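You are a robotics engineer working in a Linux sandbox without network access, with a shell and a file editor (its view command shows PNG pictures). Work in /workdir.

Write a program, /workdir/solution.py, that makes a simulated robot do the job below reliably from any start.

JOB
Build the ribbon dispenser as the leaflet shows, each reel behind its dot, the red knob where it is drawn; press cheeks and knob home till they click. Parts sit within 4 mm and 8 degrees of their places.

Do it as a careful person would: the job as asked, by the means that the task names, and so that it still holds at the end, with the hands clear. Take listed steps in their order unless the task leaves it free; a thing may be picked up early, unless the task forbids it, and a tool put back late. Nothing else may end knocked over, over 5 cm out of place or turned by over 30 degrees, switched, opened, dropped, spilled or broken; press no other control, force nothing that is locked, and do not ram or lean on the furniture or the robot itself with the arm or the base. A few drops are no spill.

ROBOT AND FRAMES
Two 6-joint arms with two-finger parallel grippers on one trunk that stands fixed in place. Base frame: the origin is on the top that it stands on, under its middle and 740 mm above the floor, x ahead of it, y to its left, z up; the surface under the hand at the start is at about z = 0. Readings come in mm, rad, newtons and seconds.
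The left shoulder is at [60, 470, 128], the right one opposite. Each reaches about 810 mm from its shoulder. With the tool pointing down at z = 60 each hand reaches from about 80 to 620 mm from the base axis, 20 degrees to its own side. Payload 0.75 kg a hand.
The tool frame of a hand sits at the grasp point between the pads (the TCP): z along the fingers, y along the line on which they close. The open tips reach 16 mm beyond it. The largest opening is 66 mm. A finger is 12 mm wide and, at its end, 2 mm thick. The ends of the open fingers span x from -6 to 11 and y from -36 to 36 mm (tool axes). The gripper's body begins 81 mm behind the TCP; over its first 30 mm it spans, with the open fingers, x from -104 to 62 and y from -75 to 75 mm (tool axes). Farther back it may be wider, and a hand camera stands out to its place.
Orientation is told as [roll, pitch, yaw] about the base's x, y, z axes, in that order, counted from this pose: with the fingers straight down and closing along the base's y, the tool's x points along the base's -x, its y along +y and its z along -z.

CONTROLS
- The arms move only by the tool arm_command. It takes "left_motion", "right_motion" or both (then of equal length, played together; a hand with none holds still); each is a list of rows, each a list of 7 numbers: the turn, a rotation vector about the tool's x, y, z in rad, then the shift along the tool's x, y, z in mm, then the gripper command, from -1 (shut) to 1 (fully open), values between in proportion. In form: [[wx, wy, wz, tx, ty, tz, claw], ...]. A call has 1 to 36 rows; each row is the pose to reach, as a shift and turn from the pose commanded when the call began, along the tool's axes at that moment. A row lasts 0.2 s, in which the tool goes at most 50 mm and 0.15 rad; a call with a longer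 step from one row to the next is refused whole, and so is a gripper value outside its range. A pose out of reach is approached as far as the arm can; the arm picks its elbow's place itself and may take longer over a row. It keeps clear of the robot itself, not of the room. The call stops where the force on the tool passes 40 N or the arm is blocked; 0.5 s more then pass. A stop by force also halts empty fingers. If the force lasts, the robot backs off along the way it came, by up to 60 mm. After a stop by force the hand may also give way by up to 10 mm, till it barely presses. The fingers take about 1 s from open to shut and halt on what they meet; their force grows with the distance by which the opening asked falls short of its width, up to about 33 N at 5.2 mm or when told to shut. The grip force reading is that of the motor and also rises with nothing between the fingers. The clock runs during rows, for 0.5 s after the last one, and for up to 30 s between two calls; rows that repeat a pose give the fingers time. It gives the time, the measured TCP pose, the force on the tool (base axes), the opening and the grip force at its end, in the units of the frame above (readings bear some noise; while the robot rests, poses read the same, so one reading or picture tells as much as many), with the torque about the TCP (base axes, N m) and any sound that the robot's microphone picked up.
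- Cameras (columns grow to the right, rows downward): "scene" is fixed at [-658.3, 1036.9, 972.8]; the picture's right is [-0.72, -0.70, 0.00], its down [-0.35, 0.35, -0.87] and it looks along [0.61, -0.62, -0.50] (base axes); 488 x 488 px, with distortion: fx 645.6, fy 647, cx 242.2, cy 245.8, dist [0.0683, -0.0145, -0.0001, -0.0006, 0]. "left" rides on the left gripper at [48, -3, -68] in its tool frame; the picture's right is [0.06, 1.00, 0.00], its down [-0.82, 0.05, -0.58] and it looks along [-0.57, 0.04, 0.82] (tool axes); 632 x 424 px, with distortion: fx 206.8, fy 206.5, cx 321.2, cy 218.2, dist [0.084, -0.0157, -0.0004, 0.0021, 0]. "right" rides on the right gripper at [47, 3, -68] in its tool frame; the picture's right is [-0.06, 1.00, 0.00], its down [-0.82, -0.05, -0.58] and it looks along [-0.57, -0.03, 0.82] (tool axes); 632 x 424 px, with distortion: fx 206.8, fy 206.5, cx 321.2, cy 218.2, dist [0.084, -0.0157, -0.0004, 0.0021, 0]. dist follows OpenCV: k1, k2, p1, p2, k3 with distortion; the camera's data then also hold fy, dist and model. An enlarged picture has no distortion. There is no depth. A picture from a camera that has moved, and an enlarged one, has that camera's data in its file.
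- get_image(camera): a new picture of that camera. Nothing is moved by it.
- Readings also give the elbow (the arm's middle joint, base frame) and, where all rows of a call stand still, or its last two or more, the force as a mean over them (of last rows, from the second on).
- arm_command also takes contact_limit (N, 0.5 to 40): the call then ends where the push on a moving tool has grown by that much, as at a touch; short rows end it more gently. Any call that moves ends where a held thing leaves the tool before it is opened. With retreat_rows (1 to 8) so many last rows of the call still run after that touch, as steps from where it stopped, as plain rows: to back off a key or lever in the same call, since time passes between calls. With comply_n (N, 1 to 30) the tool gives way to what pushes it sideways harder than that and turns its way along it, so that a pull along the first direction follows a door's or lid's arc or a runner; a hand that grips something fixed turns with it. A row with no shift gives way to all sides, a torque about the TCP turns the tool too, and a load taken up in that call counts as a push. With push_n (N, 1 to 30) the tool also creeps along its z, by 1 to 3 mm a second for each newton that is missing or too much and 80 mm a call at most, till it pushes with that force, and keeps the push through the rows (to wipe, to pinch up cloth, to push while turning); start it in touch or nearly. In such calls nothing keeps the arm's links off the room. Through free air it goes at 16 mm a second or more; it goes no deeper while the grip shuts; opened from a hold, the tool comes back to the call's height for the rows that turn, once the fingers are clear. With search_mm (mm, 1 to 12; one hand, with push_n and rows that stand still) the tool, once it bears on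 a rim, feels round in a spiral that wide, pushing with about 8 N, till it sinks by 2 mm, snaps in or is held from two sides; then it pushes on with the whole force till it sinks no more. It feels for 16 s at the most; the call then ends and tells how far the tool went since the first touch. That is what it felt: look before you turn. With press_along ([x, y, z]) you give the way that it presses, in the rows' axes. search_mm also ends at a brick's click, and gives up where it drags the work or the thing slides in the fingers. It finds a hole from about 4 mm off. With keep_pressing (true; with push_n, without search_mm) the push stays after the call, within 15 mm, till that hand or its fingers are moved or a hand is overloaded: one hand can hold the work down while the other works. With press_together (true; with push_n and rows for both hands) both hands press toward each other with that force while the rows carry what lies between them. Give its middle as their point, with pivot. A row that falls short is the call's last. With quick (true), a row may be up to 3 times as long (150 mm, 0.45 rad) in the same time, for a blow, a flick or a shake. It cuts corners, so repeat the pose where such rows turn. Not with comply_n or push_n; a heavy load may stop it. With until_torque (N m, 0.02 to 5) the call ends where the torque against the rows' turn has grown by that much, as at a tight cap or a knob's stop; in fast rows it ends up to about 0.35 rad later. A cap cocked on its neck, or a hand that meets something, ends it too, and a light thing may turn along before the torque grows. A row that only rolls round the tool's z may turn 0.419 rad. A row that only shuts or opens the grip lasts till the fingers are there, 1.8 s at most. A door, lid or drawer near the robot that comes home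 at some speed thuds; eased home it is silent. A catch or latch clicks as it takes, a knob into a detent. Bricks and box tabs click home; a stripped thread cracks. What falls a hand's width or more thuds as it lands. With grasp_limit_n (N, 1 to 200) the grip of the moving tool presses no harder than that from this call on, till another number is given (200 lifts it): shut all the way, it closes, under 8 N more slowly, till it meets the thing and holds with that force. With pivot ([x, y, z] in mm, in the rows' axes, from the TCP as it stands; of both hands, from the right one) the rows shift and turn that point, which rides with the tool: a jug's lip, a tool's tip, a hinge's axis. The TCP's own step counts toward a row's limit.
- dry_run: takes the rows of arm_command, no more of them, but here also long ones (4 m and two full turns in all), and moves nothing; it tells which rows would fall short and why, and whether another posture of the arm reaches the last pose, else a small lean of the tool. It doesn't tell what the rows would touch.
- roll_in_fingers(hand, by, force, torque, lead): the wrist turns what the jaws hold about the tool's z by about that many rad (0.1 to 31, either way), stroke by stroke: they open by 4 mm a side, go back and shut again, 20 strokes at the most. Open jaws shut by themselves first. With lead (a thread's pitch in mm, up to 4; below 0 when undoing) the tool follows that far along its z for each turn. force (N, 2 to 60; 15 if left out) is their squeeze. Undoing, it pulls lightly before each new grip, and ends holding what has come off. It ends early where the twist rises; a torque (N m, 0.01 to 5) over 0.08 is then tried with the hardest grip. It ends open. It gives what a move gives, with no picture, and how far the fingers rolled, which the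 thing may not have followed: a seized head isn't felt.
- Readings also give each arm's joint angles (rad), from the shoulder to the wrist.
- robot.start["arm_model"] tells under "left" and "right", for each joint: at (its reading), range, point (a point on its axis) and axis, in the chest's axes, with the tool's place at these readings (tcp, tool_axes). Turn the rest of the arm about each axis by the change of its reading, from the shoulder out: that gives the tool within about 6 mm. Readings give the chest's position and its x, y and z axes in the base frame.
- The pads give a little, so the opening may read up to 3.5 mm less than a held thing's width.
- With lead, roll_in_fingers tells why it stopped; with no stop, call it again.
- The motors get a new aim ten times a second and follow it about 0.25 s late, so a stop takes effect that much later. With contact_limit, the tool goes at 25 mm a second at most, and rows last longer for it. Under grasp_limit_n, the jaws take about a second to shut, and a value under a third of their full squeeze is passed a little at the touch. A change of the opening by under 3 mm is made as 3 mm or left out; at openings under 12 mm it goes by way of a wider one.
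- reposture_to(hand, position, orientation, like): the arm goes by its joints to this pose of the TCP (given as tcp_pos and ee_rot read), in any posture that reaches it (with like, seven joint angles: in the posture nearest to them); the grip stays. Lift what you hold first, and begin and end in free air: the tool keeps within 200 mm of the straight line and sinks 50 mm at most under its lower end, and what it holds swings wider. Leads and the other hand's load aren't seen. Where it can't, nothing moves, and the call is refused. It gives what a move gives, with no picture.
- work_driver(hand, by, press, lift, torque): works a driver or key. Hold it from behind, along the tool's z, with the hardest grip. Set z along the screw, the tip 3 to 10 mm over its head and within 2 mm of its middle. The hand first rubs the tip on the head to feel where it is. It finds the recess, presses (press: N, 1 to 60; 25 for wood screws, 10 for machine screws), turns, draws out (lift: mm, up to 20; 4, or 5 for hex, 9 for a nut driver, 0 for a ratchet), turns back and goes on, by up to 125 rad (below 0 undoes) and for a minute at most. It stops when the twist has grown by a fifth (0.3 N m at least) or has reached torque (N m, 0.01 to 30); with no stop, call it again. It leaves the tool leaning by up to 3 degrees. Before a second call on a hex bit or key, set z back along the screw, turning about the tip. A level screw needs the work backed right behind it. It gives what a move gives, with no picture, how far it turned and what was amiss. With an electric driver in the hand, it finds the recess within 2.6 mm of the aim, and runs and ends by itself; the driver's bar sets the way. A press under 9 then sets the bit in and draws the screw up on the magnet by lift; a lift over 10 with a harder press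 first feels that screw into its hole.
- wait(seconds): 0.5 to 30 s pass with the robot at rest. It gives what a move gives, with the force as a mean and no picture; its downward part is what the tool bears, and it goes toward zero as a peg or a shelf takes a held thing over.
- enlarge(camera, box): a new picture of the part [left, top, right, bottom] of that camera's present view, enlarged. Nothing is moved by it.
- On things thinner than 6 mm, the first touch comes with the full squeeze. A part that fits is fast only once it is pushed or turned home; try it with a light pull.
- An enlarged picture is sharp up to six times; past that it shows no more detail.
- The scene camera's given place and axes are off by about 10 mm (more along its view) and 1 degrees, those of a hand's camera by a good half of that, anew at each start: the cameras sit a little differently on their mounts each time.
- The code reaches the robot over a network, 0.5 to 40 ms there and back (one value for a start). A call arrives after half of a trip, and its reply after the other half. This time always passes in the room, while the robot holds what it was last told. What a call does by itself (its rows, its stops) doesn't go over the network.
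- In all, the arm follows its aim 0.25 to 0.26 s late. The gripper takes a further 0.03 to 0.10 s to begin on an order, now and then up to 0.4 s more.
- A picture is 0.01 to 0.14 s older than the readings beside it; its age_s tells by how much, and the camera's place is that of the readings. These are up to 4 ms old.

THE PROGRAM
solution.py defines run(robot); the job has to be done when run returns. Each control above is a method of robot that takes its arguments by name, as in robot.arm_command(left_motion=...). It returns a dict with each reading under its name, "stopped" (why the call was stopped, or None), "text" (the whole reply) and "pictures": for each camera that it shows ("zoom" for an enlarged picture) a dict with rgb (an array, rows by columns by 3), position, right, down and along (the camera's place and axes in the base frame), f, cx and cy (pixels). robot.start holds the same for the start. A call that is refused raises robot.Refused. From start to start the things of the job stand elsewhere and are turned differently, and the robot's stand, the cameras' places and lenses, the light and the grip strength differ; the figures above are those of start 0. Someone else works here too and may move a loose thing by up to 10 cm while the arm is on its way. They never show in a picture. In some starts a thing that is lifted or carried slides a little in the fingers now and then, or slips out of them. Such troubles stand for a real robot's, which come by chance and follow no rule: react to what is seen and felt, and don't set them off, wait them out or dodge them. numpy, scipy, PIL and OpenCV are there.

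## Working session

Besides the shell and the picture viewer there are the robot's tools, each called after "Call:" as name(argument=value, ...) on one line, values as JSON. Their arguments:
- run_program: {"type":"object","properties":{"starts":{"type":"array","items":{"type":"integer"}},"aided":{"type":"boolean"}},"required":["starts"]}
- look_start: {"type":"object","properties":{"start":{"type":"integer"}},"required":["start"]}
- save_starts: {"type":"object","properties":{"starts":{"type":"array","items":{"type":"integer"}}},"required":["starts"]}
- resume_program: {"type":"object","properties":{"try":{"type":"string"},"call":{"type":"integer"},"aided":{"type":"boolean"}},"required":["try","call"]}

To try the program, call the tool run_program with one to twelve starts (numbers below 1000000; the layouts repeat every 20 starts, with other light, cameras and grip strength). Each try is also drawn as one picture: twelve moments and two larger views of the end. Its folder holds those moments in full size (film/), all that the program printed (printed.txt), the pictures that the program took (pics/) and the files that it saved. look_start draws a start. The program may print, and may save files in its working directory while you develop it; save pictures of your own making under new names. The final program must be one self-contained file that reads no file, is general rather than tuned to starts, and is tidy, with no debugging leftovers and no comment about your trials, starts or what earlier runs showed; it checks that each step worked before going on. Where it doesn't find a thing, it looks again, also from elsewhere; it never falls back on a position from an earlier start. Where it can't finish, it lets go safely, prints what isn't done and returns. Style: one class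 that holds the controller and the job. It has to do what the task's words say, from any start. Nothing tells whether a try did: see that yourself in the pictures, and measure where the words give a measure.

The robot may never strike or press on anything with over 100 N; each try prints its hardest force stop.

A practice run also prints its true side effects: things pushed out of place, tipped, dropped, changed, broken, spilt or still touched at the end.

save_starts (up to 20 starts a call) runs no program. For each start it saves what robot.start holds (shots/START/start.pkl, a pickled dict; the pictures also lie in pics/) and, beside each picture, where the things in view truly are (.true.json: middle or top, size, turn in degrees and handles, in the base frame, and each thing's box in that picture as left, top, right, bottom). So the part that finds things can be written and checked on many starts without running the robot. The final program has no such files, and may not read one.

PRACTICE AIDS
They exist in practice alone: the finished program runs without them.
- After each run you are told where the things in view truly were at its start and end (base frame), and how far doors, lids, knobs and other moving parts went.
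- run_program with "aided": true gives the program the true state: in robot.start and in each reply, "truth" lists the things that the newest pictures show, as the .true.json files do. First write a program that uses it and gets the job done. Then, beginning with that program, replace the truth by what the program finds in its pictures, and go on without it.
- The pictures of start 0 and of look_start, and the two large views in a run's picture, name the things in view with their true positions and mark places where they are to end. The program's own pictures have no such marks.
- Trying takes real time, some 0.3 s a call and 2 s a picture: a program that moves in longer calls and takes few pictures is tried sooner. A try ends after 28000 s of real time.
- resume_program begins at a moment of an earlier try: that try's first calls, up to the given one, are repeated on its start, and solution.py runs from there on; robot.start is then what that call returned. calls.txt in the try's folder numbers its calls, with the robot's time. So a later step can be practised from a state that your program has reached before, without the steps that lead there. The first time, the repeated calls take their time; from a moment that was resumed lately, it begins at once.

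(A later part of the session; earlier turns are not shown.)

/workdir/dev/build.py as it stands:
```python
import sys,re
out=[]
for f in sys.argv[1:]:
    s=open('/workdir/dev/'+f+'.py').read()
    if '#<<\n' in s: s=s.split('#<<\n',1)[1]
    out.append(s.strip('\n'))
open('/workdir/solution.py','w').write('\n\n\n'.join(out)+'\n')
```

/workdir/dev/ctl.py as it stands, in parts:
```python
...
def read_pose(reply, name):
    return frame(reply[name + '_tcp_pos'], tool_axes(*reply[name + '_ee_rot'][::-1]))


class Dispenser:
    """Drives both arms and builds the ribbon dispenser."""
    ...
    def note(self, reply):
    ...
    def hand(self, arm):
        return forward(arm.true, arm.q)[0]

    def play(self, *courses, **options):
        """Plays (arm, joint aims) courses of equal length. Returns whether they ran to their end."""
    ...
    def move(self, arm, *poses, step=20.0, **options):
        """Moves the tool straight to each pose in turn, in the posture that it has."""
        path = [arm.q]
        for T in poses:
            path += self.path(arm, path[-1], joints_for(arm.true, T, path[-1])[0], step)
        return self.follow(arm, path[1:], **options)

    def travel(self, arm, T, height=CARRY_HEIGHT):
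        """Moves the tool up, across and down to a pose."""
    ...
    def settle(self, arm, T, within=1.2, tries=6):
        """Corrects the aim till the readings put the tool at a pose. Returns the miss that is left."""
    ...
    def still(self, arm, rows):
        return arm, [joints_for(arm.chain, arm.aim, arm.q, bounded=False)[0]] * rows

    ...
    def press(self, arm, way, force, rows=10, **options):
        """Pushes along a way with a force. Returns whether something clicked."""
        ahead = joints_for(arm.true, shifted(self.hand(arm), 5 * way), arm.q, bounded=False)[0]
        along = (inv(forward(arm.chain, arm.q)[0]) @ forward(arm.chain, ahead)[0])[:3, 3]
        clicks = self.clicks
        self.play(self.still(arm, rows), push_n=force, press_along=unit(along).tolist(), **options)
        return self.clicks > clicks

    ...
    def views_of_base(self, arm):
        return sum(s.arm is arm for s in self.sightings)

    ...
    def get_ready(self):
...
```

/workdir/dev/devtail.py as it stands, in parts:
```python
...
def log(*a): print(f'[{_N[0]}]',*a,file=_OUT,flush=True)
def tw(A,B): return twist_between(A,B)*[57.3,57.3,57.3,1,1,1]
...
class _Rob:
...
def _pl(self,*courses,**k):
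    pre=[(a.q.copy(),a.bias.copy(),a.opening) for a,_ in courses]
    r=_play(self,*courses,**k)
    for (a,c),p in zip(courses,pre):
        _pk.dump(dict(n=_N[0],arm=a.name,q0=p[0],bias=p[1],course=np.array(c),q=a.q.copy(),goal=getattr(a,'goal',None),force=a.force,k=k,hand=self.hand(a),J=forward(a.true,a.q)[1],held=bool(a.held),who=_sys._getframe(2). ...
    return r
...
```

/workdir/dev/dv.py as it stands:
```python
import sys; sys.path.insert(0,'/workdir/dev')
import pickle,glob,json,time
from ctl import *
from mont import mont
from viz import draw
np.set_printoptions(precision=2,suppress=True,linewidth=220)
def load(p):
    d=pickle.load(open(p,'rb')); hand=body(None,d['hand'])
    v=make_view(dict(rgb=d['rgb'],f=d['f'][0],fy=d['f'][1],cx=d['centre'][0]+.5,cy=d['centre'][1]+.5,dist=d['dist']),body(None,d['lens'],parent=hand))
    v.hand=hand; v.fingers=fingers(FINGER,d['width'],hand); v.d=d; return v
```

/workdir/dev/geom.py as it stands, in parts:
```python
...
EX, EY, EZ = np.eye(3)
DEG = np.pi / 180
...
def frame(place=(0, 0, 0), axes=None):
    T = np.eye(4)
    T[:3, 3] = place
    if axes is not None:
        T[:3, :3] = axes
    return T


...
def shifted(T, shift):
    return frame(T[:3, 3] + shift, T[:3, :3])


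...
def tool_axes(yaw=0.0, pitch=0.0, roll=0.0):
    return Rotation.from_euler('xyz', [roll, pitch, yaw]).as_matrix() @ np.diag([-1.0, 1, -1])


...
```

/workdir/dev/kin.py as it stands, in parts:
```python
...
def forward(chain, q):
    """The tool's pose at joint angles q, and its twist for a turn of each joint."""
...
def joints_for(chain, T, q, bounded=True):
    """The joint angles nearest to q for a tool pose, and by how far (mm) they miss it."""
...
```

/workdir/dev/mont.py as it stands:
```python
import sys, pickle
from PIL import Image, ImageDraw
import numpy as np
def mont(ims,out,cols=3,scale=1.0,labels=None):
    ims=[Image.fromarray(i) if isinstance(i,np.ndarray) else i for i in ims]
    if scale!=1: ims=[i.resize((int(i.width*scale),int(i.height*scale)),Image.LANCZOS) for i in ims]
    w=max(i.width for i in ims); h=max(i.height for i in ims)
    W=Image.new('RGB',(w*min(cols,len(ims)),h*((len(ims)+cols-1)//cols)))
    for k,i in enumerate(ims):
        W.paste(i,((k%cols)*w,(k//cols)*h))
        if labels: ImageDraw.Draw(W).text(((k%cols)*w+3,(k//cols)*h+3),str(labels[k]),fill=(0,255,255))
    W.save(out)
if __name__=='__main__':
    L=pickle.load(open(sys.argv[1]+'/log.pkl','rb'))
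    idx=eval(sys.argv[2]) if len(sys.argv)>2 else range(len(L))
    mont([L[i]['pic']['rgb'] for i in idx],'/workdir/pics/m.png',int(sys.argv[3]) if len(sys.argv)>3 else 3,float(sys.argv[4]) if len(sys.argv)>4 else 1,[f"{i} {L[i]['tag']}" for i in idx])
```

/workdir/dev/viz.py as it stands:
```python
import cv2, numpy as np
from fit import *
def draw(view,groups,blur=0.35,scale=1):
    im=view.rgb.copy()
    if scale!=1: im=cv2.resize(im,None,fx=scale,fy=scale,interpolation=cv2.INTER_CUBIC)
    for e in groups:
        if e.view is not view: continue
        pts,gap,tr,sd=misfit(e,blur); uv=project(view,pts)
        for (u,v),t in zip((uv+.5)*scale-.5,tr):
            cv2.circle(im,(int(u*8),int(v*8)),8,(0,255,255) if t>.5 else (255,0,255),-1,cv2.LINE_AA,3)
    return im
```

```bash
cd /workdir/runs; for s in 0 4; do awk '/> fit_cheek/{f=1} f' 012_start$s/out.txt | grep -v '  fit ' | grep -v '^\[[0-9]*\] > ' | sed 's/ rest .*//; s/stopped in row/SIR/g' | cut -c1-250; done
```

```text
[66] plan pink cheek 0.23405874710214528 left 10 (474.2,156.3,55.1) z[ 0.19  0.02 -0.98] yaw -178.6 (245.4,95.9,56.3) z[ 0.17  0.   -0.98] yaw -179.7
[68] < resight left pink cheek True (471.1,155.3,6.5) z[-0.02  0.    1.  ] yaw 89.3
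[72] < settle left 1.06 [ 0.25  0.21 -0.05 -0.78  0.58 -0.26]
[73] < resight left pink cheek True (470.8,155.2,7.3) z[-0.02  0.    1.  ] yaw 88.8
[76] < settle left 0.82 [-0.19 -0.01  0.09 -0.56 -0.54  0.1 ]
[77] < open_to left (0,) -> 9.0 grip 32.9
[79] held pink cheek 0.918918918918919 [ 0.67  1.09 -0.37  0.58 -0.38  0.06] [0.3  1.15 0.38 0.23 0.27 0.88]
[81] < sight_base left True (239.2,-5.9,-0.0) z[0. 0. 1.] yaw -89.8
[83] < sight_base left True (239.0,-6.0,-0.1) z[0. 0. 1.] yaw -89.8
[84] held pink cheek 0.9466666666666667 [-0.    1.31  0.17  0.23  0.06 -0.08] [0.31 1.23 0.37 0.24 0.26 0.88]
[90] < settle left 0.86 [ 0.11 -0.05 -0.04 -0.05  0.49  0.69]
[90] before [ 0.11 -0.05 -0.04  0.04  0.64 15.89]
[91]    >> arm_command {'contact_limit': 5} SIR 12 (left hand): the force on the tool changed by as much as was asked; the commanded pose now lies on the row's line, as far along as the tool got SIR 12 (left hand): the force on the tool changed by as
[91] touch [-0.05 -0.05 -0.19  0.92 -1.73 10.4 ] [-0.3  0.9  0.3]
[92] < sight_base left True (239.2,-6.1,-0.1) z[0. 0. 1.] yaw -89.7
[93] held pink cheek 0.935064935064935 [-0.63 -0.32  0.38  0.47  0.42 -0.76] [0.3  1.19 0.35 0.23 0.25 0.82]
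[93] touch seen [ 0.61 -0.43 -0.43  0.53 -0.91 11.51]
[94]    >> arm_command {'push_n': 12, 'press_along': [0.21171897882188148, -0.004399137651901365, 0.9773206851359175], 'search_mm': 3} None the left tool went since the first touch: [-1.9, 1.7, -2.1]
[94] after False [-1.41 -1.72 -0.81 -0.16 -3.91  9.21]
[95] pressed False [-2.19 -2.13 -0.71  0.71 -5.42  0.23] [-1.3  4.1 22.1]
[96] held pink cheek 0.8933333333333333 [-0.52 -2.24  0.59 -2.02 -0.01 -3.62] [0.3  1.28 0.4  0.25 0.27 1.27]
[97]    >> arm_command {} None left hand out of reach, approached as far as the arm can: row 1 (row 1: the arm can't take that pose from this posture; short by 0.0 mm and 0.052 rad)
[97] < open_to left (40,) -> 39.8 grip 0.0
[99] < sight_base left True (239.0,-5.4,0.0) z[0. 0. 1.] yaw -89.7
[100] seat pink cheek 0.3644067796610169 [-0.7   3.73  2.09 -1.16  1.95  5.19]
[108] < settle left 17.84 [  0.28   0.26  -0.31  -4.09   7.23 -15.78]
[109] thumb False [ -2.35  -1.02   0.02   1.44  -1.9  -58.87] [-3.9  9.  32.2]
[111] < sight_base left True (239.0,-5.6,0.0) z[0. 0. 1.] yaw -89.6
[112] seat pink cheek 0.3883495145631068 [ 1.83 -1.15  1.34  4.12 -0.56 -5.57]
[112] plan purple cheek 2.3817061214647537 left 50 (470.6,78.7,44.4) z[-0.   -0.42 -0.91] yaw 88.7 (243.2,-108.6,46.1) z[ 0.   -0.42 -0.91] yaw 90.4
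[114] < resight left purple cheek True (468.1,79.4,9.5) z[-0.01  0.01  1.  ] yaw -91.2
[118] < settle left 12.12 [  0.82   0.92  -0.03  -1.94   1.63 -11.78]
[119] < resight left purple cheek True (468.5,79.7,9.6) z[-0.01  0.01  1.  ] yaw -91.5
[123] < settle left 6.20 [ 0.37  0.67 -0.01 -1.81  0.16 -5.88]
[124] < open_to left (0,) -> 48.7 grip 32.5
[126] held purple cheek 0.9636363636363636 [-0.08 -1.   -0.11  0.98  0.04  1.97] [0.34 0.4  0.42 0.13 0.17 0.19]
[128] < sight_base left True (238.9,-5.7,-0.2) z[-0. -0.  1.] yaw -89.6
[130] < sight_base left True (238.7,-5.4,0.2) z[-0.   -0.01  1.  ] yaw -89.3
[131] held purple cheek 0.918918918918919 [ 0.13 -0.17  0.22  0.04 -0.04 -0.06] [0.35 0.41 0.47 0.14 0.18 0.19]
[137] < settle left 2.45 [-0.32  0.03 -0.06  0.12 -1.44  1.95]
[137] before [-0.32  0.03 -0.06  0.04 -1.72 17.14]
[138]    >> arm_command {'contact_limit': 5} SIR 7 (left hand): the force on the tool changed by as much as was asked; the commanded pose now lies on the row's line, as far along as the tool got SIR 7 (left hand): the force on the tool changed by as 
[138] touch [ 0.42  0.2  -0.12 -0.32  0.21 11.67] [-0.3  0.2 -0.3]
[139] < sight_base left True (238.4,-5.2,0.6) z[-0.   -0.01  1.  ] yaw -89.3
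[140] held purple cheek 0.963963963963964 [ 0.04  0.1  -0.22  0.07 -0.07 -0.01] [0.35 0.4  0.43 0.13 0.18 0.19]
[140] touch seen [ 0.41  0.47  0.05 -0.83 -0.48 11.85]
[141]    >> arm_command {'push_n': 12, 'press_along': [0.3879926199488059, 0.0054852045250282375, 0.9216461573709186], 'search_mm': 3} SIR 3 (left hand): it sank and bears again, or is held from two sides; the commanded pose is now the measured one t
[141] after False [-0.78  0.32 -0.36  0.42 -2.27  0.81]
[142] pressed False [-3.24 -0.07 -0.33  0.96 -9.49 -3.74] [-5.3 16.6 22.7]
[143] held purple cheek 0.5272727272727272 [ 0.52 -1.43  0.23 -1.22  0.61 -4.51] [0.69 0.51 0.45 0.15 0.4  0.21]
[144] < open_to left (66.0,) -> 65.8 grip 0.0
[146] < sight_base left True (238.8,-4.9,0.2) z[-0.01 -0.01  1.  ] yaw -89.4
[147] seat purple cheek 0.9411764705882353 [ 0.18 -0.15 -0.77  1.2   0.14  2.  ]
[156] < settle right 1.08 [-0.12  0.16 -0.06 -1.02 -0.13 -0.28]
[157]    >> arm_command {'push_n': 30, 'press_along': [0.09478663569591475, -0.03016811152706948, 0.9950403905070087]} None heard: snap
[157] thumb False [  2.75  -0.97   0.14   0.99   8.08 -10.14] [-3.3 -6.2 31.2]
[159] < sight_base right True (239.2,-5.7,-0.3) z[-0. -0.  1.] yaw -89.6
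[160] seat purple cheek 0.9158878504672897 [-0.13 -0.35 -0.35 -0.35  0.19 -1.11]
[166] plan pink reel 0.13566767374165878 right 22 (416.2,-172.9,54.7) z[ 0.    0.03 -1.  ] yaw -179.9 (241.8,57.1,67.1) z[ 0.17  0.   -0.98] yaw -179.6
[168] < resight right pink reel True (412.4,-173.1,36.2) z[0.01 1.   0.01] yaw -92.0
[172] < settle right 9.97 [-0.56  0.82  0.01 -0.61  0.13 -9.89]
[173] < resight right pink reel True (412.5,-173.0,36.4) z[0.01 1.   0.01] yaw -92.5
[177] < settle right 6.37 [-0.45  0.59 -0.08 -0.99 -0.39 -6.23]
[178] < open_to right (0,) -> 21.0 grip 33.2
[180] held pink reel 0.7874785001719985 [-0.39  0.01 -0.36 -0.14  0.06  0.28] [0.36 1.99 0.26 0.15 0.14 0.25]
[182] < sight_base right True (239.3,-5.2,0.1) z[ 0.   -0.01  1.  ] yaw -89.4
[184] < sight_base right True (239.1,-5.6,-0.6) z[0.01 0.   1.  ] yaw -89.3
[185] held pink reel 0.9320388349514563 [ 0.11  0.    0.   -0.03 -0.    0.07] [0.37 1.99 0.26 0.15 0.14 0.25]
[191] < settle right 5.01 [-0.43  0.26 -0.03 -0.19 -1.19 -4.84]
[192]    >> arm_command {'contact_limit': 6} SIR 3 (right hand): the force on the tool changed by as much as was asked; the commanded pose now lies on the row's line, as far along as the tool got SIR 3 (right hand): the force on the tool changed by a
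[192] after [-0.32  0.32 -0.06 -0.27 -0.96  7.82]
[193] < open_to right (30.0,) -> 30.2 grip 0.0
[195] < sight_base right True (239.4,-5.0,0.1) z[ 0. -0.  1.] yaw -89.4
[196] seat pink reel 0.9107142857142857 [-0.01  0.02 -0.09 -1.27  0.41 -0.03]
[196] plan yellow reel 0.10205785754434893 right 22 (417.4,-61.2,55.5) z[ 0.    0.01 -1.  ] yaw 179.3 (249.0,15.8,66.4) z[-0.17  0.   -0.98] yaw -179.3
[198] < resight right yellow reel True (414.8,-60.4,36.6) z[0.01 1.   0.  ] yaw -89.6
[202] < settle right 1.67 [-0.13  0.03  0.02  0.22 -0.54 -1.56]
[203] < resight right yellow reel True (414.6,-60.6,36.8) z[0.01 1.   0.  ] yaw -88.9
[205] < settle right 0.80 [-0.14  0.06  0.12 -0.33  0.05 -0.7 ]
[206] < open_to right (0,) -> 21.6 grip 32.6
[208] held yellow reel 0.941747572815534 [ 0.07  0.    0.2   0.39 -0.04  0.44] [0.36 1.99 0.26 0.15 0.14 0.28]
[210] < sight_base right True (239.2,-5.6,-0.3) z[ 0. -0.  1.] yaw -89.5
[212] < sight_base right True (238.8,-5.8,-0.6) z[ 0.01 -0.    1.  ] yaw -89.5
[213] held yellow reel 0.941747572815534 [-0.    0.    0.08  0.   -0.   -0.02] [0.36 1.99 0.26 0.15 0.14 0.28]
[217] < settle right 0.51 [-0.05 -0.08  0.04  0.27 -0.32 -0.27]
[218]    >> arm_command {'contact_limit': 6} SIR 9 (right hand): the force on the tool changed by as much as was asked; the commanded pose now lies on the row's line, as far along as the tool got SIR 9 (right hand): the force on the tool changed by a
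[218] after [ 0.39 -0.26 -0.11  0.9   0.48  0.92]
[219] < open_to right (30.0,) -> 30.5 grip 0.1
[221] < sight_base right True (238.9,-5.7,-0.3) z[ 0. -0.  1.] yaw -89.5
[222] seat yellow reel 0.9122807017543859 [ 0.    0.13 -0.09 -0.49 -0.75  0.61]
[222] plan teal reel 0.10283990820574074 right 22 (415.2,-229.0,55.4) z[ 0.  0. -1.] yaw 179.1 (249.1,-26.7,65.9) z[-0.18 -0.   -0.98] yaw -179.5
[224] < resight right teal reel True (411.2,-229.3,36.7) z[0.01 1.   0.  ] yaw -92.7
[226] < settle right 0.80 [ 0.37  0.39 -0.33 -0.26 -0.03 -0.36]
[227] < resight right teal reel True (411.4,-228.9,36.5) z[0.01 1.   0.  ] yaw -93.1
[231] < settle right 1.17 [-0.06  0.19  0.09 -0.25  0.3  -1.08]
[232] < open_to right (0,) -> 21.6 grip 32.9
[234] held teal reel 0.941747572815534 [-0.48  0.    0.08  0.15  0.06 -0.11] [0.35 1.99 0.25 0.15 0.13 0.27]
[236] < sight_base right True (238.6,-5.7,-0.3) z[ 0.01 -0.    1.  ] yaw -89.6
[238] < sight_base right True (238.3,-5.9,-0.4) z[0.01 0.   1.  ] yaw -89.5
[239] held teal reel 0.941747572815534 [-0.    0.01  0.04  0.01  0.01  0.17] [0.35 1.99 0.26 0.15 0.13 0.27]
[244] < settle right 0.60 [ 0.01  0.06 -0.03  0.14 -0.03 -0.57]
[245]    >> arm_command {'contact_limit': 6} SIR 5 (right hand): the force on the tool changed by as much as was asked; the commanded pose now lies on the row's line, as far along as the tool got SIR 5 (right hand): the force on the tool changed by a
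[245] after [ 0.6  -0.08 -0.18  1.19  1.66  8.87]
[246] < open_to right (30.0,) -> 30.5 grip 0.2
[248] < sight_base right True (238.7,-6.0,-0.1) z[0. 0. 1.] yaw -89.5
[249] seat teal reel 0.9464285714285714 [ 0.01  0.12 -0.15 -0.77 -1.11  0.7 ]
[249] plan purple reel 0.10273657152343474 right 22 (416.9,-116.9,55.0) z[-0.  0. -1.] yaw 179.3 (249.2,-68.9,66.1) z[-0.18 -0.   -0.98] yaw -179.5
[251] < resight right purple reel True (413.3,-116.9,36.8) z[0.01 1.   0.  ] yaw -82.0
[252] < settle right 1.26 [ 0.11  0.58 -0.08 -0.42 -0.5  -0.88]
[253] < resight right purple reel True (413.0,-116.9,36.6) z[0.01 1.   0.  ] yaw -75.9
[256] < settle right 0.84 [ 0.03  0.16 -0.05 -0.12  0.   -0.81]
[257] < open_to right (0,) -> 21.6 grip 33.7
[259] held purple reel 0.9509803921568627 [-0.6   0.01  0.08 -0.85  0.07 -0.09] [0.36 1.99 0.26 0.15 0.13 0.27]
[261] < sight_base right True (238.8,-5.6,-0.2) z[0. 0. 1.] yaw -89.6
[263] < sight_base right True (238.5,-5.9,0.3) z[-0.01 -0.    1.  ] yaw -89.6
[264] held purple reel 0.9509803921568627 [-0.09  0.    0.    0.06  0.03  0.01] [0.36 1.99 0.26 0.15 0.13 0.27]
[266] < settle right 0.83 [-0.3  -0.25  0.16 -0.09 -0.45  0.53]
[267]    >> arm_command {'contact_limit': 6} SIR 9 (right hand): the force on the tool changed by as much as was asked; the commanded pose now lies on the row's line, as far along as the tool got SIR 9 (right hand): the force on the tool changed by a
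[267] after [ 0.14 -0.12  0.11 -0.33  1.38  0.43]
[268] < open_to right (30.0,) -> 29.7 grip 0.0
[270] < sight_base right True (238.8,-5.8,0.1) z[-0.  0.  1.] yaw -89.6
[271] seat purple reel 0.9464285714285714 [ 0.01  0.13 -0.05 -1.05 -0.9   0.52]
[66] plan pink cheek 0.22403842159768597 left 10 (476.7,112.7,49.4) z[ 0.16  0.01 -0.99] yaw -177.2 (248.8,90.5,56.4) z[ 0.17 -0.   -0.98] yaw 179.9
[68] < resight left pink cheek True (470.0,112.7,4.7) z[0.   0.01 1.  ] yaw 92.7
[72] < settle left 3.33 [-0.08 -0.1   0.07 -0.66  0.66  3.19]
[73] < resight left pink cheek True (469.9,112.1,7.0) z[-0.01  0.01  1.  ] yaw 93.1
[75] < settle left 0.94 [-0.03  0.1   0.18 -0.63  0.48  0.46]
[76] < open_to left (0,) -> 9.2 grip 33.3
[78] held pink cheek 0.9540229885057471 [-0.    0.79 -0.46  1.11  0.22 -0.53] [0.21 0.96 0.35 0.22 0.15 0.62]
[79]    >> arm_command {} SIR 19 (left hand): the held thing left the tool; the commanded pose is now the measured one SIR 19 (left hand): the held thing left the tool; the commanded pose is now the measured one
[79]   !! fetch pink cheek the left arm was stopped on its way
[79]   !! fit_cheek pink cheek the left arm was stopped on its way
[79] Traceback (most recent call last):
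  File "solution.py", line 1482, in run
    for c in j.cheeks: j.fit_cheek(c)
                       ~~~~~~~~~~~^^^
  File "solution.py", line 1448, in g
    try: r=f(self,*a,**k)
           ~^^^^^^^^^^^^^
  File "solution.py", line 1342, in fit_cheek
    arm, seat = self.fetch(part, np.array([430, 130]))
                ~~~~~~~~~~^^^^^^^^^^^^^^^^^^^^^^^^^^^^
  File "solution.py", line 1448, in g
    try: r=f(self,*a,**k)
           ~^^^^^^^^^^^^^
  File "solution.py", line 1334, in fetch
    self.travel(plan.arm, shifted(self.base @ seat, 50 * EZ) @ inv(plan.arm.held.T))
    ~~~~~~~~~~~^^^^^^^^^^^^^^^^^^^^^^^^^^^^^^^^^^^^^^^^^^^^^^^^^^^^^^^^^^^^^^^^^^^^^
  File "solution.py", line 935, in travel
    raise Setback('the %s arm was stopped on its way' % arm.name)
<run_path>.Setback: the left arm was stopped on its way
```

```bash
cd /workdir/dev; python3 - <<'E'
s=open('devtail.py').read()
s=s.replace("force=a.force,k=k,","force=a.force,moment=np.array(self.reply[a.name+'_moment']),Jn=forward(a.chain,a.q)[1],stopped=self.reply['stopped'],k=k,")
open('devtail.py','w').write(s)
E
cat > e6.py <<'E'
#<<
def run(robot):
    j=Dispenser(_Rob(robot))
    try:
        j.get_ready()
        a=j.right if j.views_of_base(j.right) else j.left
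        def st(tag): log(tag,'aim-read',tw(read_pose(j.reply,a.name),a.aim),'pos',j.hand(a)[:3,3],'F',a.force,'M',j.reply[a.name+'_moment'])
        def rel(d,**k):
            T=shifted(a.aim,np.array(d,float)); q0=j.still(a,1)[1][0]; q=joints_for(a.chain,T,q0,False)[0]
            j.play((a,[(q0+q)/2,q,q,q]),**k)
        for P,ax in(((240,a.side*270,20),tool_axes(0,0)),((180,a.side*300,20),tool_axes(60*DEG,25*DEG))):
            T=frame(P,ax); a.opening=0
            j.travel(a,shifted(T,20*EZ)); j.move(a,T); j.settle(a,T); st('start')
            n=0
            while a.force[2]<24 and n<12: rel((0,0,-2.5)); st('down'); n+=1
            for d in((3,0,0),(-6,0,0),(3,3,0),(0,-6,0),(0,3,0)): rel(d); st('side')
            for _ in range(n): rel((0,0,2.5)); st('up')
            j.move(a,T); j.settle(a,T); st('start')
            b=a.bias.copy(); aim=a.aim.copy()
            j.press(a,-EZ,25,10); a.aim=aim; a.bias=b; st('pushed')
            j.note(j.robot.wait(seconds=1)); st('waited')
            for _ in range(8): rel((0,0,4)); st('up')
            r=read_pose(j.reply,a.name); rot=j.reply[a.name+'_ee_rot']; pos=list(j.reply[a.name+'_tcp_pos'])
            j.note(j.robot.reposture_to(hand=a.name,position=pos,orientation=rot,like=j.reply[a.name+'_joint angles'])); a.aim=r; st('repostured'); log(j.reply['time_s'])
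            j.move(a,T); j.settle(a,T); st('start')
    except Exception: log(_tb.format_exc()); print('FAILED')
E
python3 build.py geom kin fit shapes find grips ctl job devtail e6
```

```text
(no output)
```

Call:
run_program(starts=[0])

```text
start 0: the program ran to its end; ended at 167 s after 93 calls; force stops 1, the hardest at 48 N; side effects: none; picture: runs/013_start0/film.png
truly, at the start (base frame, mm): dispenser base middle [252.0, -36.0, 14.0], turned -88.0 degrees; satin reel middle [421.0, -168.0, 36.0], turned -180.0 degrees; satin reel middle [421.0, -56.0, 36.0], turned -180.0 degrees; satin reel middle [421.0, -224.0, 36.0], turned -180.0 degrees; satin reel middle [421.0, -112.0, 36.0], turned -180.0 degrees; dispenser rod middle [395.0, 183.0, 27.0], turned 0.0 degrees; end cheek middle [474.0, 162.0, 39.0], turned -90.0 degrees; end cheek middle [474.0, 87.0, 39.0], turned -90.0 degrees; rod knob middle [483.0, 317.0, 19.0], turned 104.0 degrees; reel rack middle [420.0, -140.0, 8.0], turned -90.0 degrees; parts board middle [441.0, 182.0, 14.0], turned -90.0 degrees; dispenser leaflet middle [635.0, -18.0, 133.0], turned -90.0 degrees
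truly, at the end (base frame, mm): dispenser base middle [252.0, -36.0, 14.0], turned -88.0 degrees; satin reel middle [421.0, -168.0, 36.0], turned -180.0 degrees; satin reel middle [421.0, -56.0, 36.0], turned -180.0 degrees; satin reel middle [421.0, -224.0, 36.0], turned -180.0 degrees; satin reel middle [421.0, -112.0, 36.0], turned -180.0 degrees; dispenser rod middle [395.0, 183.0, 27.0], turned 0.0 degrees; end cheek middle [474.0, 162.0, 39.0], turned -90.0 degrees; end cheek middle [474.0, 87.0, 39.0], turned -90.0 degrees; rod knob middle [483.0, 317.0, 19.0], turned 104.0 degrees; teal t-shirt middle [330.0, 573.0, 36.0], its own corners (two of the hem, then the upper outer ends) [[335.0, 494.0, 5.0], [327.0, 566.0, 5.0], [429.0, 622.0, 5.0], [254.0, 518.0, 5.0]], the middle of its top edge [353.0, 657.0, 9.0], 20% lying open; reel rack middle [420.0, -140.0, 8.0], turned -90.0 degrees; washing tub middle [340.0, 570.0, 35.0], turned 0.0 degrees; checked napkin middle [309.0, -583.0, 20.0], its own corners [[237.0, -534.0, 1.0], [278.0, -643.0, 1.0], [277.0, -619.0, 38.0], [365.0, -463.0, 3.0]], 22% lying open; parts board middle [441.0, 182.0, 14.0], turned -90.0 degrees
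```

```bash
cd /workdir/runs; awk '/start aim/{f=1} f' 013_start0/out.txt | cut -c1-220; tail -30 013_start0/calls.txt | tr '\n' ';'
```

```text
[24] start aim-read [-0.57 -0.07  0.18  0.06 -1.3  -1.36] pos [ 239.78 -269.63   20.44] F [0.5 0.  0. ] M [-0.02, -0.01, -0.04]
[25] down aim-read [-0.74  0.16  0.12 -0.64 -2.   -3.56] pos [ 240.46 -268.9    20.08] F [ 0.2 -0.1  0.5] M [-0.03, 0.01, -0.01]
[26] down aim-read [-0.85  0.22  0.12 -1.04 -2.8  -3.76] pos [ 240.76 -268.04   17.74] F [-0.5  1.   0.3] M [-0.03, 0.03, -0.01]
[27] down aim-read [-0.96  0.23  0.12 -1.74 -3.4  -4.76] pos [ 241.36 -267.39   16.21] F [-1.   0.3  0.3] M [0.01, 0.0, 0.02]
[28] down aim-read [-1.02  0.34  0.11 -2.04 -4.   -6.66] pos [ 241.66 -266.77   15.59] F [-1.7 -3.5 12.6] M [-0.11, 0.15, -0.01]
[29] down aim-read [-1.02  0.34  0.11 -2.04 -4.   -9.06] pos [ 241.66 -266.77   15.49] F [-2.5 -3.8 19.8] M [-0.16, 0.28, 0.01]
[30] down aim-read [ -1.02   0.34  -0.    -2.04  -4.1  -11.46] pos [ 241.65 -266.67   15.39] F [-5.6 -6.9 32. ] M [-0.26, 0.44, -0.01]
[31] side aim-read [ -1.14   0.23  -0.     0.76  -3.9  -11.36] pos [ 241.75 -266.84   15.26] F [-8.3 -8.2 31.2] M [-0.2, 0.43, -0.01]
[32] side aim-read [ -1.36   0.58  -0.01  -5.04  -4.1  -11.66] pos [ 241.57 -266.6    15.49] F [-3.3 -5.5 25.4] M [-0.18, 0.39, 0.07]
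[33] side aim-read [ -1.36   0.58  -0.01  -2.14  -1.   -11.56] pos [ 241.66 -266.7    15.39] F [-7.3 -9.4 26.5] M [-0.13, 0.33, 0.1]
[34] side aim-read [ -1.42   0.46  -0.12  -2.14  -6.9  -11.56] pos [ 241.59 -266.79   15.38] F [-5.2 -5.3 28.3] M [-0.22, 0.42, -0.01]
[35] side aim-read [ -1.42   0.46  -0.12  -2.14  -3.9  -11.56] pos [ 241.59 -266.79   15.38] F [-6.4 -8.3 30.1] M [-0.16, 0.4, 0.05]
[36] up aim-read [-1.42  0.46 -0.12 -2.14 -3.9  -9.16] pos [ 241.59 -266.79   15.48] F [-5.1 -5.1 23.8] M [-0.1, 0.3, 0.03]
[37] up aim-read [-1.42  0.46 -0.12 -2.14 -3.9  -6.76] pos [ 241.59 -266.79   15.58] F [-1.7 -1.4 12.1] M [-0.03, 0.12, 0.01]
[38] up aim-read [-1.3   0.46 -0.12 -2.24 -3.9  -4.36] pos [ 241.74 -266.81   15.71] F [0.3 1.3 4.1] M [0.06, 0.01, -0.01]
[39] up aim-read [-0.63 -0.07 -0.16 -0.04 -1.1  -1.56] pos [ 239.66 -269.72   15.63] F [-0.1 -0.3 -1. ] M [0.05, -0.01, -0.04]
[40] up aim-read [-0.35 -0.37 -0.27  0.56 -0.3   0.74] pos [ 239.1  -270.57   15.92] F [ 0.   0.1 -1.3] M [0.04, -0.02, 0.0]
[41] up aim-read [-0.07 -0.6  -0.16  1.76  1.    2.44] pos [ 237.99 -271.94   16.81] F [ 0.1  0.1 -2. ] M [-0.01, -0.02, 0.02]
[43] < settle right 0.75 [-0.05  0.01 -0.3   0.13 -0.44 -0.5 ]
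[43] start aim-read [-0.29 -0.23  0.24 -0.06 -0.26  0.27] pos [ 240.13 -270.44   19.5 ] F [-0.6  0.5 -0.5] M [0.04, 0.01, 0.0]
[44]    >> arm_command {'push_n': 25, 'press_along': [-0.014957492770053451, -0.0992277422329835, 0.9949523247781163]} stopped in row 5 (right hand): the force on the tool passed its limit at 48 N (the readings are from 
[44] pushed aim-read [-1.29  0.6   0.16 -3.16 -4.76  3.67] pos [ 242.96 -265.71   15.77] F [-0.2  1.   2.6] M [0.01, 0.01, -0.01]
[45]    >> wait {'seconds': 1} None stops so far: 1, the hardest at 48 N
[45] waited aim-read [-1.29  0.6   0.16 -3.16 -4.66  3.67] pos [ 242.96 -265.81   15.77] F [-0.2  0.1  1.9] M [-0.01, 0.01, 0.04]
[46]    >> arm_command {} None stops so far: 1, the hardest at 48 N
[46] up aim-read [-0.68  0.18  0.18 -1.56 -2.76  7.77] pos [ 241.5  -267.82   15.87] F [ 0.4  0.7 -0.2] M [0.04, -0.01, -0.04]
[47]    >> arm_command {} None stops so far: 1, the hardest at 48 N
[47] up aim-read [-0.45 -0.06  0.07 -0.36 -1.26  8.67] pos [ 240.42 -269.41   19.04] F [ 0.3  0.4 -0.9] M [0.05, 0.0, -0.02]
[48]    >> arm_command {} None stops so far: 1, the hardest at 48 N
[48] up aim-read [-0.4  -0.06 -0.05  0.24 -0.36  9.37] pos [ 239.93 -270.37   22.36] F [ 0.8 -0.2 -1.8] M [0.01, 0.01, 0.02]
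[49]    >> arm_command {} None stops so far: 1, the hardest at 48 N
[49] up aim-read [-0.4  -0.17 -0.04  0.24 -0.46  9.27] pos [ 240.04 -270.35   26.46] F [-0.2 -0.2 -1.4] M [0.02, -0.04, 0.02]
[50]    >> arm_command {} None stops so far: 1, the hardest at 48 N
[50] up aim-read [-0.4  -0.17 -0.04  0.44 -0.26  9.27] pos [ 239.97 -270.62   30.46] F [-1.2  0.1 -1. ] M [0.03, 0.03, 0.06]
[51]    >> arm_command {} None stops so far: 1, the hardest at 48 N
[51] up aim-read [-0.4  -0.17 -0.04  0.74 -0.06  9.67] pos [ 239.79 -270.88   34.06] F [-0.1 -0.4 -1.8] M [0.03, 0.0, 0.01]
[52]    >> arm_command {} None stops so far: 1, the hardest at 48 N
[52] up aim-read [-0.4  -0.17 -0.04  0.64  0.04  9.27] pos [ 240.02 -271.05   38.46] F [ 0.   0.2 -0.6] M [0.0, -0.02, 0.05]
[53]    >> arm_command {} None stops so far: 1, the hardest at 48 N
[53] up aim-read [-0.4  -0.17 -0.04  0.24 -0.16  9.47] pos [ 240.52 -270.92   42.25] F [ 0.4 -0.5 -1.1] M [0.01, 0.01, 0.05]
[54]    >> reposture_to {'hand': 'right', 'position': [242.7, -254.9, 45.9], 'orientation': [0.084, -0.017, -0.026], 'like': [0.838, -0.087, 0.0, 2.334, 0.058, 0.822, 0.826]} None stops so far: 1, the hardest at 48 N
[54] repostured aim-read [ 0.22 -0.18  0.    0.6   0.1   1.1 ] pos [ 239.96 -271.04   41.22] F [ 0.  -0.7  1.5] M [-0.03, -0.01, -0.01]
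[54] 106.8
[55]    >> arm_command {} None stops so far: 1, the hardest at 48 N
[56]    >> arm_command {} None stops so far: 1, the hardest at 48 N
[57]    >> arm_command {} None stops so far: 1, the hardest at 48 N
[58]    >> arm_command {} None stops so far: 1, the hardest at 48 N
[58] < settle right 0.96 [-0.16 -0.04 -0.01 -0.3  -0.75 -0.47]
[58] start aim-read [ 0.85 -0.71  0.28  2.25  3.53  5.05] pos [ 239.7  -270.75   19.53] F [-0.2 -0.7 -0.3] M [0.04, -0.01, -0.05]
[59]    >> arm_command {} None stops so far: 1, the hardest at 48 N
[60]    >> arm_command {} None stops so far: 1, the hardest at 48 N
[61]    >> arm_command {} None stops so far: 1, the hardest at 48 N
[61] < settle right 0.94 [ 0.09  0.05  0.28 -0.59  0.63  0.19]
[61] start aim-read [ 0.48 -0.48 -0.21  2.44  1.99  2.47] pos [ 179.41 -299.37   20.19] F [ 0.  -0.9  0.2] M [0.03, -0.05, 0.02]
[62]    >> arm_command {} None stops so far: 1, the hardest at 48 N
[62] down aim-read [ 0.24 -0.34 -0.21  1.74  1.49  1.47] pos [ 180.03 -298.88   18.63] F [-0.2  0.   1.7] M [-0.04, 0.02, -0.02]
[63]    >> arm_command {} None stops so far: 1, the hardest at 48 N
[63] down aim-read [ 0.24 -0.34 -0.21  1.24  0.69  1.57] pos [ 180.48 -298.07   16.03] F [-0.2 -0.3  0.7] M [0.01, 0.03, 0.0]
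[64]    >> arm_command {} None stops so far: 1, the hardest at 48 N
[64] down aim-read [ 0.14 -0.28 -0.15  0.94  0.09  0.47] pos [ 180.74 -297.47   14.6 ] F [0.7 1.7 6.5] M [0.0, 0.0, 0.02]
[65]    >> arm_command {} None stops so far: 1, the hardest at 48 N
[65] down aim-read [ 0.14 -0.28 -0.21  0.94  0.09 -1.93] pos [ 180.75 -297.47   14.5 ] F [-0.6  0.1 12.9] M [-0.03, 0.08, -0.01]
[66]    >> arm_command {} None stops so far: 1, the hardest at 48 N
[66] down aim-read [ 0.14 -0.28 -0.21  1.04  0.09 -4.33] pos [ 180.65 -297.47   14.4 ] F [ 0.1 -0.3 19.9] M [-0.09, 0.08, -0.03]
[67]    >> arm_command {} None stops so far: 1, the hardest at 48 N
[67] down aim-read [ 0.14 -0.28 -0.21  1.04  0.09 -6.63] pos [ 180.64 -297.47   14.2 ] F [-2.2 -1.1 30.2] M [-0.21, 0.13, 0.0]
[68]    >> arm_command {} None stops so far: 1, the hardest at 48 N
[68] side aim-read [ 0.14 -0.28 -0.21  3.94  0.19 -6.63] pos [ 180.74 -297.57   14.2 ] F [-5.8 -2.9 32.1] M [-0.15, 0.09, -0.05]
[69]    >> arm_command {} None stops so far: 1, the hardest at 48 N
[69] side aim-read [ 0.04 -0.22 -0.27 -1.86 -0.11 -6.73] pos [ 180.55 -297.27   14.27] F [ 0.2 -0.5 28.5] M [-0.26, 0.15, 0.03]
[70]    >> arm_command {} None stops so far: 1, the hardest at 48 N
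[70] side aim-read [ 0.04 -0.22 -0.27  1.04  2.99 -6.63] pos [ 180.64 -297.37   14.18] F [-2.4 -3.8 30.8] M [-0.17, 0.08, 0.0]
[71]    >> arm_command {} None stops so far: 1, the hardest at 48 N
[71] side aim-read [ 0.04 -0.22 -0.27  1.04 -2.91 -6.73] pos [ 180.64 -297.47   14.28] F [-1.2  1.  30.3] M [-0.27, 0.13, 0.01]
[72]    >> arm_command {} None stops so far: 1, the hardest at 48 N
[72] side aim-read [ 0.04 -0.22 -0.27  1.04  0.09 -6.73] pos [ 180.64 -297.47   14.28] F [-1.4  0.5 31.4] M [-0.19, 0.12, 0.02]
[73]    >> arm_command {} None stops so far: 1, the hardest at 48 N
[73] up aim-read [ 0.04 -0.22 -0.27  1.04  0.09 -4.33] pos [ 180.64 -297.47   14.38] F [-2.1 -0.8 21.8] M [-0.08, 0.07, 0.01]
[74]    >> arm_command {} None stops so far: 1, the hardest at 48 N
[74] up aim-read [ 0.04 -0.22 -0.27  1.04  0.09 -1.93] pos [ 180.64 -297.47   14.48] F [-1.7  0.2 14.9] M [-0.04, 0.02, -0.01]
[75]    >> arm_command {} None stops so far: 1, the hardest at 48 N
[75] up aim-read [ 0.04 -0.22 -0.27  0.94  0.09  0.47] pos [ 180.74 -297.47   14.58] F [-0.6  1.6  7.6] M [0.0, -0.01, 0.0]
[76]    >> arm_command {} None stops so far: 1, the hardest at 48 N
[76] up aim-read [ 0.28 -0.36 -0.21  1.14  1.09  2.37] pos [ 180.56 -298.46   15.25] F [ 0.   0.4 -0.1] M [0.0, 0.0, 0.03]
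[77]    >> arm_command {} None stops so far: 1, the hardest at 48 N
[77] up aim-read [ 0.63 -0.57 -0.26  2.14  2.19  4.27] pos [ 179.64 -299.55   15.94] F [-0.1  0.  -0.2] M [0.06, -0.01, -0.02]
[78]    >> arm_command {} None stops so far: 1, the hardest at 48 N
[78] up aim-read [ 0.98 -0.77 -0.26  2.94  3.19  6.17] pos [ 178.91 -300.53   16.63] F [-0.3  0.4 -0.4] M [0.02, -0.03, -0.03]
[79]    >> arm_command {} None stops so far: 1, the hardest at 48 N
[80]    >> arm_command {} None stops so far: 1, the hardest at 48 N
[80] < settle right 0.87 [-0.18  0.13  0.01 -0.61 -0.46 -0.34]
[80] start aim-read [ 0.82 -0.66 -0.23  2.83  2.61  4.37] pos [ 179.39 -300.46   19.66] F [ 0.   0.7 -1. ] M [0.02, -0.02, -0.04]
[81]    >> arm_command {'push_n': 25, 'press_along': [-0.36024629082411286, -0.064699801222569, 0.9306108454500349]} None stops so far: 1, the hardest at 48 N
[81] pushed aim-read [ 0.03 -0.19 -0.23  0.73 -0.49  9.37] pos [ 181.28 -297.38   14.45] F [-0.7  1.2 21.8] M [-0.14, 0.04, 0.05]
[82]    >> wait {'seconds': 1} None stops so far: 1, the hardest at 48 N
[82] waited aim-read [ 0.03 -0.19 -0.23  0.73 -0.49  9.37] pos [ 181.28 -297.38   14.45] F [-1.   0.6 21.9] M [-0.1, 0.07, 0.03]
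[83]    >> arm_command {} None stops so far: 1, the hardest at 48 N
[83] up aim-read [ 0.03 -0.19 -0.23  0.63 -0.49 13.17] pos [ 181.38 -297.38   14.65] F [-0.7  0.8  8.9] M [-0.05, -0.02, 0.02]
[84]    >> arm_command {} None stops so far: 1, the hardest at 48 N
[84] up aim-read [ 0.38 -0.39 -0.23  1.33  0.31 16.77] pos [ 180.75 -298.17   15.14] F [0.2 1.5 0. ] M [0.03, 0.0, -0.02]
[85]    >> arm_command {} None stops so far: 1, the hardest at 48 N
[85] up aim-read [ 0.79 -0.7  -0.21  2.43  2.31 19.37] pos [ 179.71 -300.16   16.66] F [ 0.3  1.6 -0.9] M [0.01, -0.06, 0.01]
[86]    >> arm_command {} None stops so far: 1, the hardest at 48 N
[86] up aim-read [ 1.14 -0.91 -0.21  3.43  4.01 19.67] pos [ 178.82 -301.85   20.45] F [ 0.2 -0.4 -1.5] M [0.0, -0.02, -0.02]
[87]    >> arm_command {} None stops so far: 1, the hardest at 48 N
[87] up aim-read [ 1.14 -0.91 -0.21  4.13  4.61 19.87] pos [ 178.19 -302.46   24.25] F [ 0.2 -0.2 -1.5] M [-0.01, -0.05, 0.01]
[88]    >> arm_command {} None stops so far: 1, the hardest at 48 N
[88] up aim-read [ 1.34 -1.02 -0.21  4.33  5.21 19.77] pos [ 178.09 -303.06   28.4 ] F [-0.3 -0.5 -1.2] M [0.03, -0.01, -0.01]
[89]    >> arm_command {} None stops so far: 1, the hardest at 48 N
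[89] up aim-read [ 1.28 -1.11 -0.17  4.33  5.41 19.67] pos [ 178.11 -303.28   32.49] F [-0.3 -0.7 -1.6] M [0.02, -0.03, -0.02]
[90]    >> arm_command {} None stops so far: 1, the hardest at 48 N
[90] up aim-read [ 1.28 -1.11 -0.17  4.43  5.41 19.87] pos [ 178.08 -303.29   36.29] F [-0.3 -1.3 -2.3] M [0.04, -0.03, 0.01]
[91]    >> reposture_to {'hand': 'right', 'position': [175.9, -286.8, 33.9], 'orientation': [0.054, 0.374, 1.04], 'like': [0.977, 0.042, 0.0, 2.286, 0.033, 1.192, -0.072]} None stops so far: 1, the hardest at 48 N
[91] repostured aim-read [ 0.15 -0.09 -0.11  0.2   0.1   0.8 ] pos [ 177.9  -303.37   35.53] F [ 0.3 -0.4  0.7] M [-0.02, 0.01, -0.01]
[91] 164.3
[92]    >> arm_command {} None stops so far: 1, the hardest at 48 N
[93]    >> arm_command {} None stops so far: 1, the hardest at 48 N
[93] < settle right 1.13 [ 0.02  0.02 -0.11 -0.06 -0.78  0.81]
[93] start aim-read [ 0.63 -0.58 -0.13  2.04  2.88  2.2 ] pos [ 179.94 -300.78   20.81] F [-0.5 -0.6  0.5] M [0.03, -0.04, 0.01]
64 127.0 s arm_command;65 128.3 s arm_command;66 129.7 s arm_command;67 131.1 s arm_command;68 132.4 s arm_command;69 133.8 s arm_command;70 135.1 s arm_command;71 136.5 s arm_command;72 137.8 s arm_command;73 139.2 s arm_command;74 140.5 s arm_command;75 141.9 s arm_command;76 143.2 s arm_command;77 144.6 s arm_command;78 145.9 s arm_command;79 147.3 s arm_command;80 148.6 s arm_command;81 151.2 s arm_command;82 152.7 s wait;83 154.1 s arm_command;84 155.4 s arm_command;85 156.8 s arm_command;86 158.1 s arm_command;87 159.5 s arm_command;88 160.8 s arm_command;89 162.2 s arm_command;90 163.6 s arm_command;91 164.3 s reposture_to;92 165.9 s arm_command;93 167.2 s arm_command;
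```

```bash
cd /workdir/dev; cat > t23.py <<'E'
from dv import *
def plays(p):
    f=open(p,'rb'); L=[]
    while True:
        try: L.append(pickle.load(f))
        except EOFError: return L
if __name__=='__main__':
  L=plays('/workdir/runs/013_start0/play.pkl')
  for d in L:
    if 25<=d['n']<=41 or 62<=d['n']<=78:
        w=np.r_[d['moment']*1000,d['force']]; tau=-d['Jn'].T@w/1000
        print(d['n'],(d['course'][-1]-d['q'])*1000,tau)
E
python3 t23.py
```

```text
25 [ 1.49 10.25  2.74 -9.51 -1.81  5.95] [ 0.07  0.12  0.11  0.03 -0.01 -0.01]
26 [  1.     9.57   4.35 -10.46  -0.59   6.29] [-0.28  0.09  0.19 -0.15  0.03 -0.01]
27 [  2.41  10.64   7.56 -12.51  -3.48   9.11] [-0.29  0.04 -0.11 -0.11 -0.09  0.02]
28 [  1.1   15.36  10.48 -10.68  -8.93   6.34] [ 0.28  3.02  1.19  0.05 -0.71 -0.02]
29 [  1.1   22.28  13.1  -10.01 -18.46   5.46] [ 0.14  4.87  2.42 -0.07 -0.87 -0.01]
30 [  0.97  29.02  15.97  -9.54 -28.15   6.6 ] [ 0.06  7.71  3.25 -0.21 -1.73 -0.05]
31 [ -4.15  34.27   8.41 -13.59 -25.6    4.45] [-0.29  7.22  1.97 -0.36 -2.26 -0.05]
32 [ 10.    27.79  18.13 -12.37 -22.36  18.12] [ 0.22  6.19  2.91 -0.04 -1.19  0.04]
33 [  9.55  39.01   2.86 -12.65 -18.31  18.05] [ 0.04  5.98  0.95 -0.03 -2.21  0.07]
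34 [ -3.39  26.73  18.98 -14.65 -22.39   8.29] [-0.15  6.85  3.06 -0.31 -1.43 -0.05]
35 [  4.14  32.77  11.05 -15.58 -20.81  16.59] [ 0.08  7.09  2.3  -0.13 -1.94  0.01]
36 [  4.14  25.77   8.5  -16.27 -11.28  17.49] [-0.2   5.75  2.28 -0.25 -1.3   0.  ]
37 [  4.14  18.84   5.88 -16.94  -1.76  18.37] [-0.12  3.12  1.81 -0.15 -0.33 -0.  ]
38 [  3.45  11.08   4.53 -15.32   5.94  16.77] [-0.16  1.34  1.46 -0.16  0.33 -0.01]
39 [  3.66   5.52  -0.44 -13.33   1.52  16.03] [ 0.07 -0.27 -0.3  -0.02 -0.03 -0.04]
40 [  4.48  -1.81  -1.55 -14.34   2.75  19.48] [-0.02 -0.32 -0.22 -0.01  0.04  0.  ]
41 [  4.13  -4.77  -5.35 -13.61   3.26  16.51] [-0.02 -0.54 -0.39  0.04  0.01  0.02]
62 [-1.31 -2.87 -5.33 -1.82  1.42  3.92] [-0.02  0.32  0.14 -0.05 -0.18 -0.02]
63 [-1.41 -5.66 -1.89 -1.86  0.77  3.84] [-0.    0.11 -0.06 -0.02 -0.13  0.01]
64 [-1.38 -2.98  0.34 -2.33 -2.12  3.12] [-0.09  1.66  1.61 -0.08 -0.11  0.02]
65 [ -1.61   3.72   2.53  -1.88 -11.02   3.38] [-0.12  2.78  1.55 -0.19 -1.01  0.01]
66 [ -1.9   10.64   4.41  -1.84 -19.81   2.84] [ 0.08  4.3   2.46 -0.07 -1.53 -0.03]
67 [ -1.9   17.21   6.33  -1.69 -28.3    2.53] [-0.29  6.25  2.91 -0.33 -2.75 -0.01]
68 [ -9.9   21.48  -0.01  -4.86 -26.08  -3.41] [-0.7   6.34  1.81 -0.71 -3.47 -0.05]
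69 [  5.86  14.37  11.74   1.61 -29.07   9.19] [ 0.07  6.03  3.39 -0.   -2.32  0.01]
70 [  3.43  24.57  -3.87   0.55 -23.61   7.57] [-0.    6.17  2.1  -0.07 -3.15 -0.01]
71 [ -7.82  12.58  14.39  -3.73 -29.64  -1.1 ] [-0.36  6.49  3.83 -0.36 -2.36 -0.01]
72 [ -2.05  18.81   5.18  -1.53 -26.79   3.33] [-0.34  6.74  3.83 -0.36 -2.46  0.01]
73 [ -2.05  11.97   3.17  -1.68 -17.93   3.66] [-0.31  4.55  2.07 -0.31 -1.96  0.01]
74 [-2.05  5.18  1.09 -1.83 -9.07  3.98] [-0.34  3.19  1.64 -0.33 -1.22 -0.01]
75 [-1.77 -1.67 -0.87 -1.87 -0.27  4.52] [-0.3   1.82  1.43 -0.28 -0.34 -0.  ]
76 [-0.4  -7.84 -3.02 -1.44  3.06  4.64] [-0.08  0.02  0.12 -0.02  0.07  0.03]
77 [ -1.68 -13.98  -5.91  -1.11   5.12   4.12] [ 0.    0.    0.01 -0.05  0.06 -0.01]
78 [ -2.34 -20.55  -8.21  -0.93   7.02   3.31] [-0.07 -0.04  0.05 -0.1   0.09 -0.03]
```

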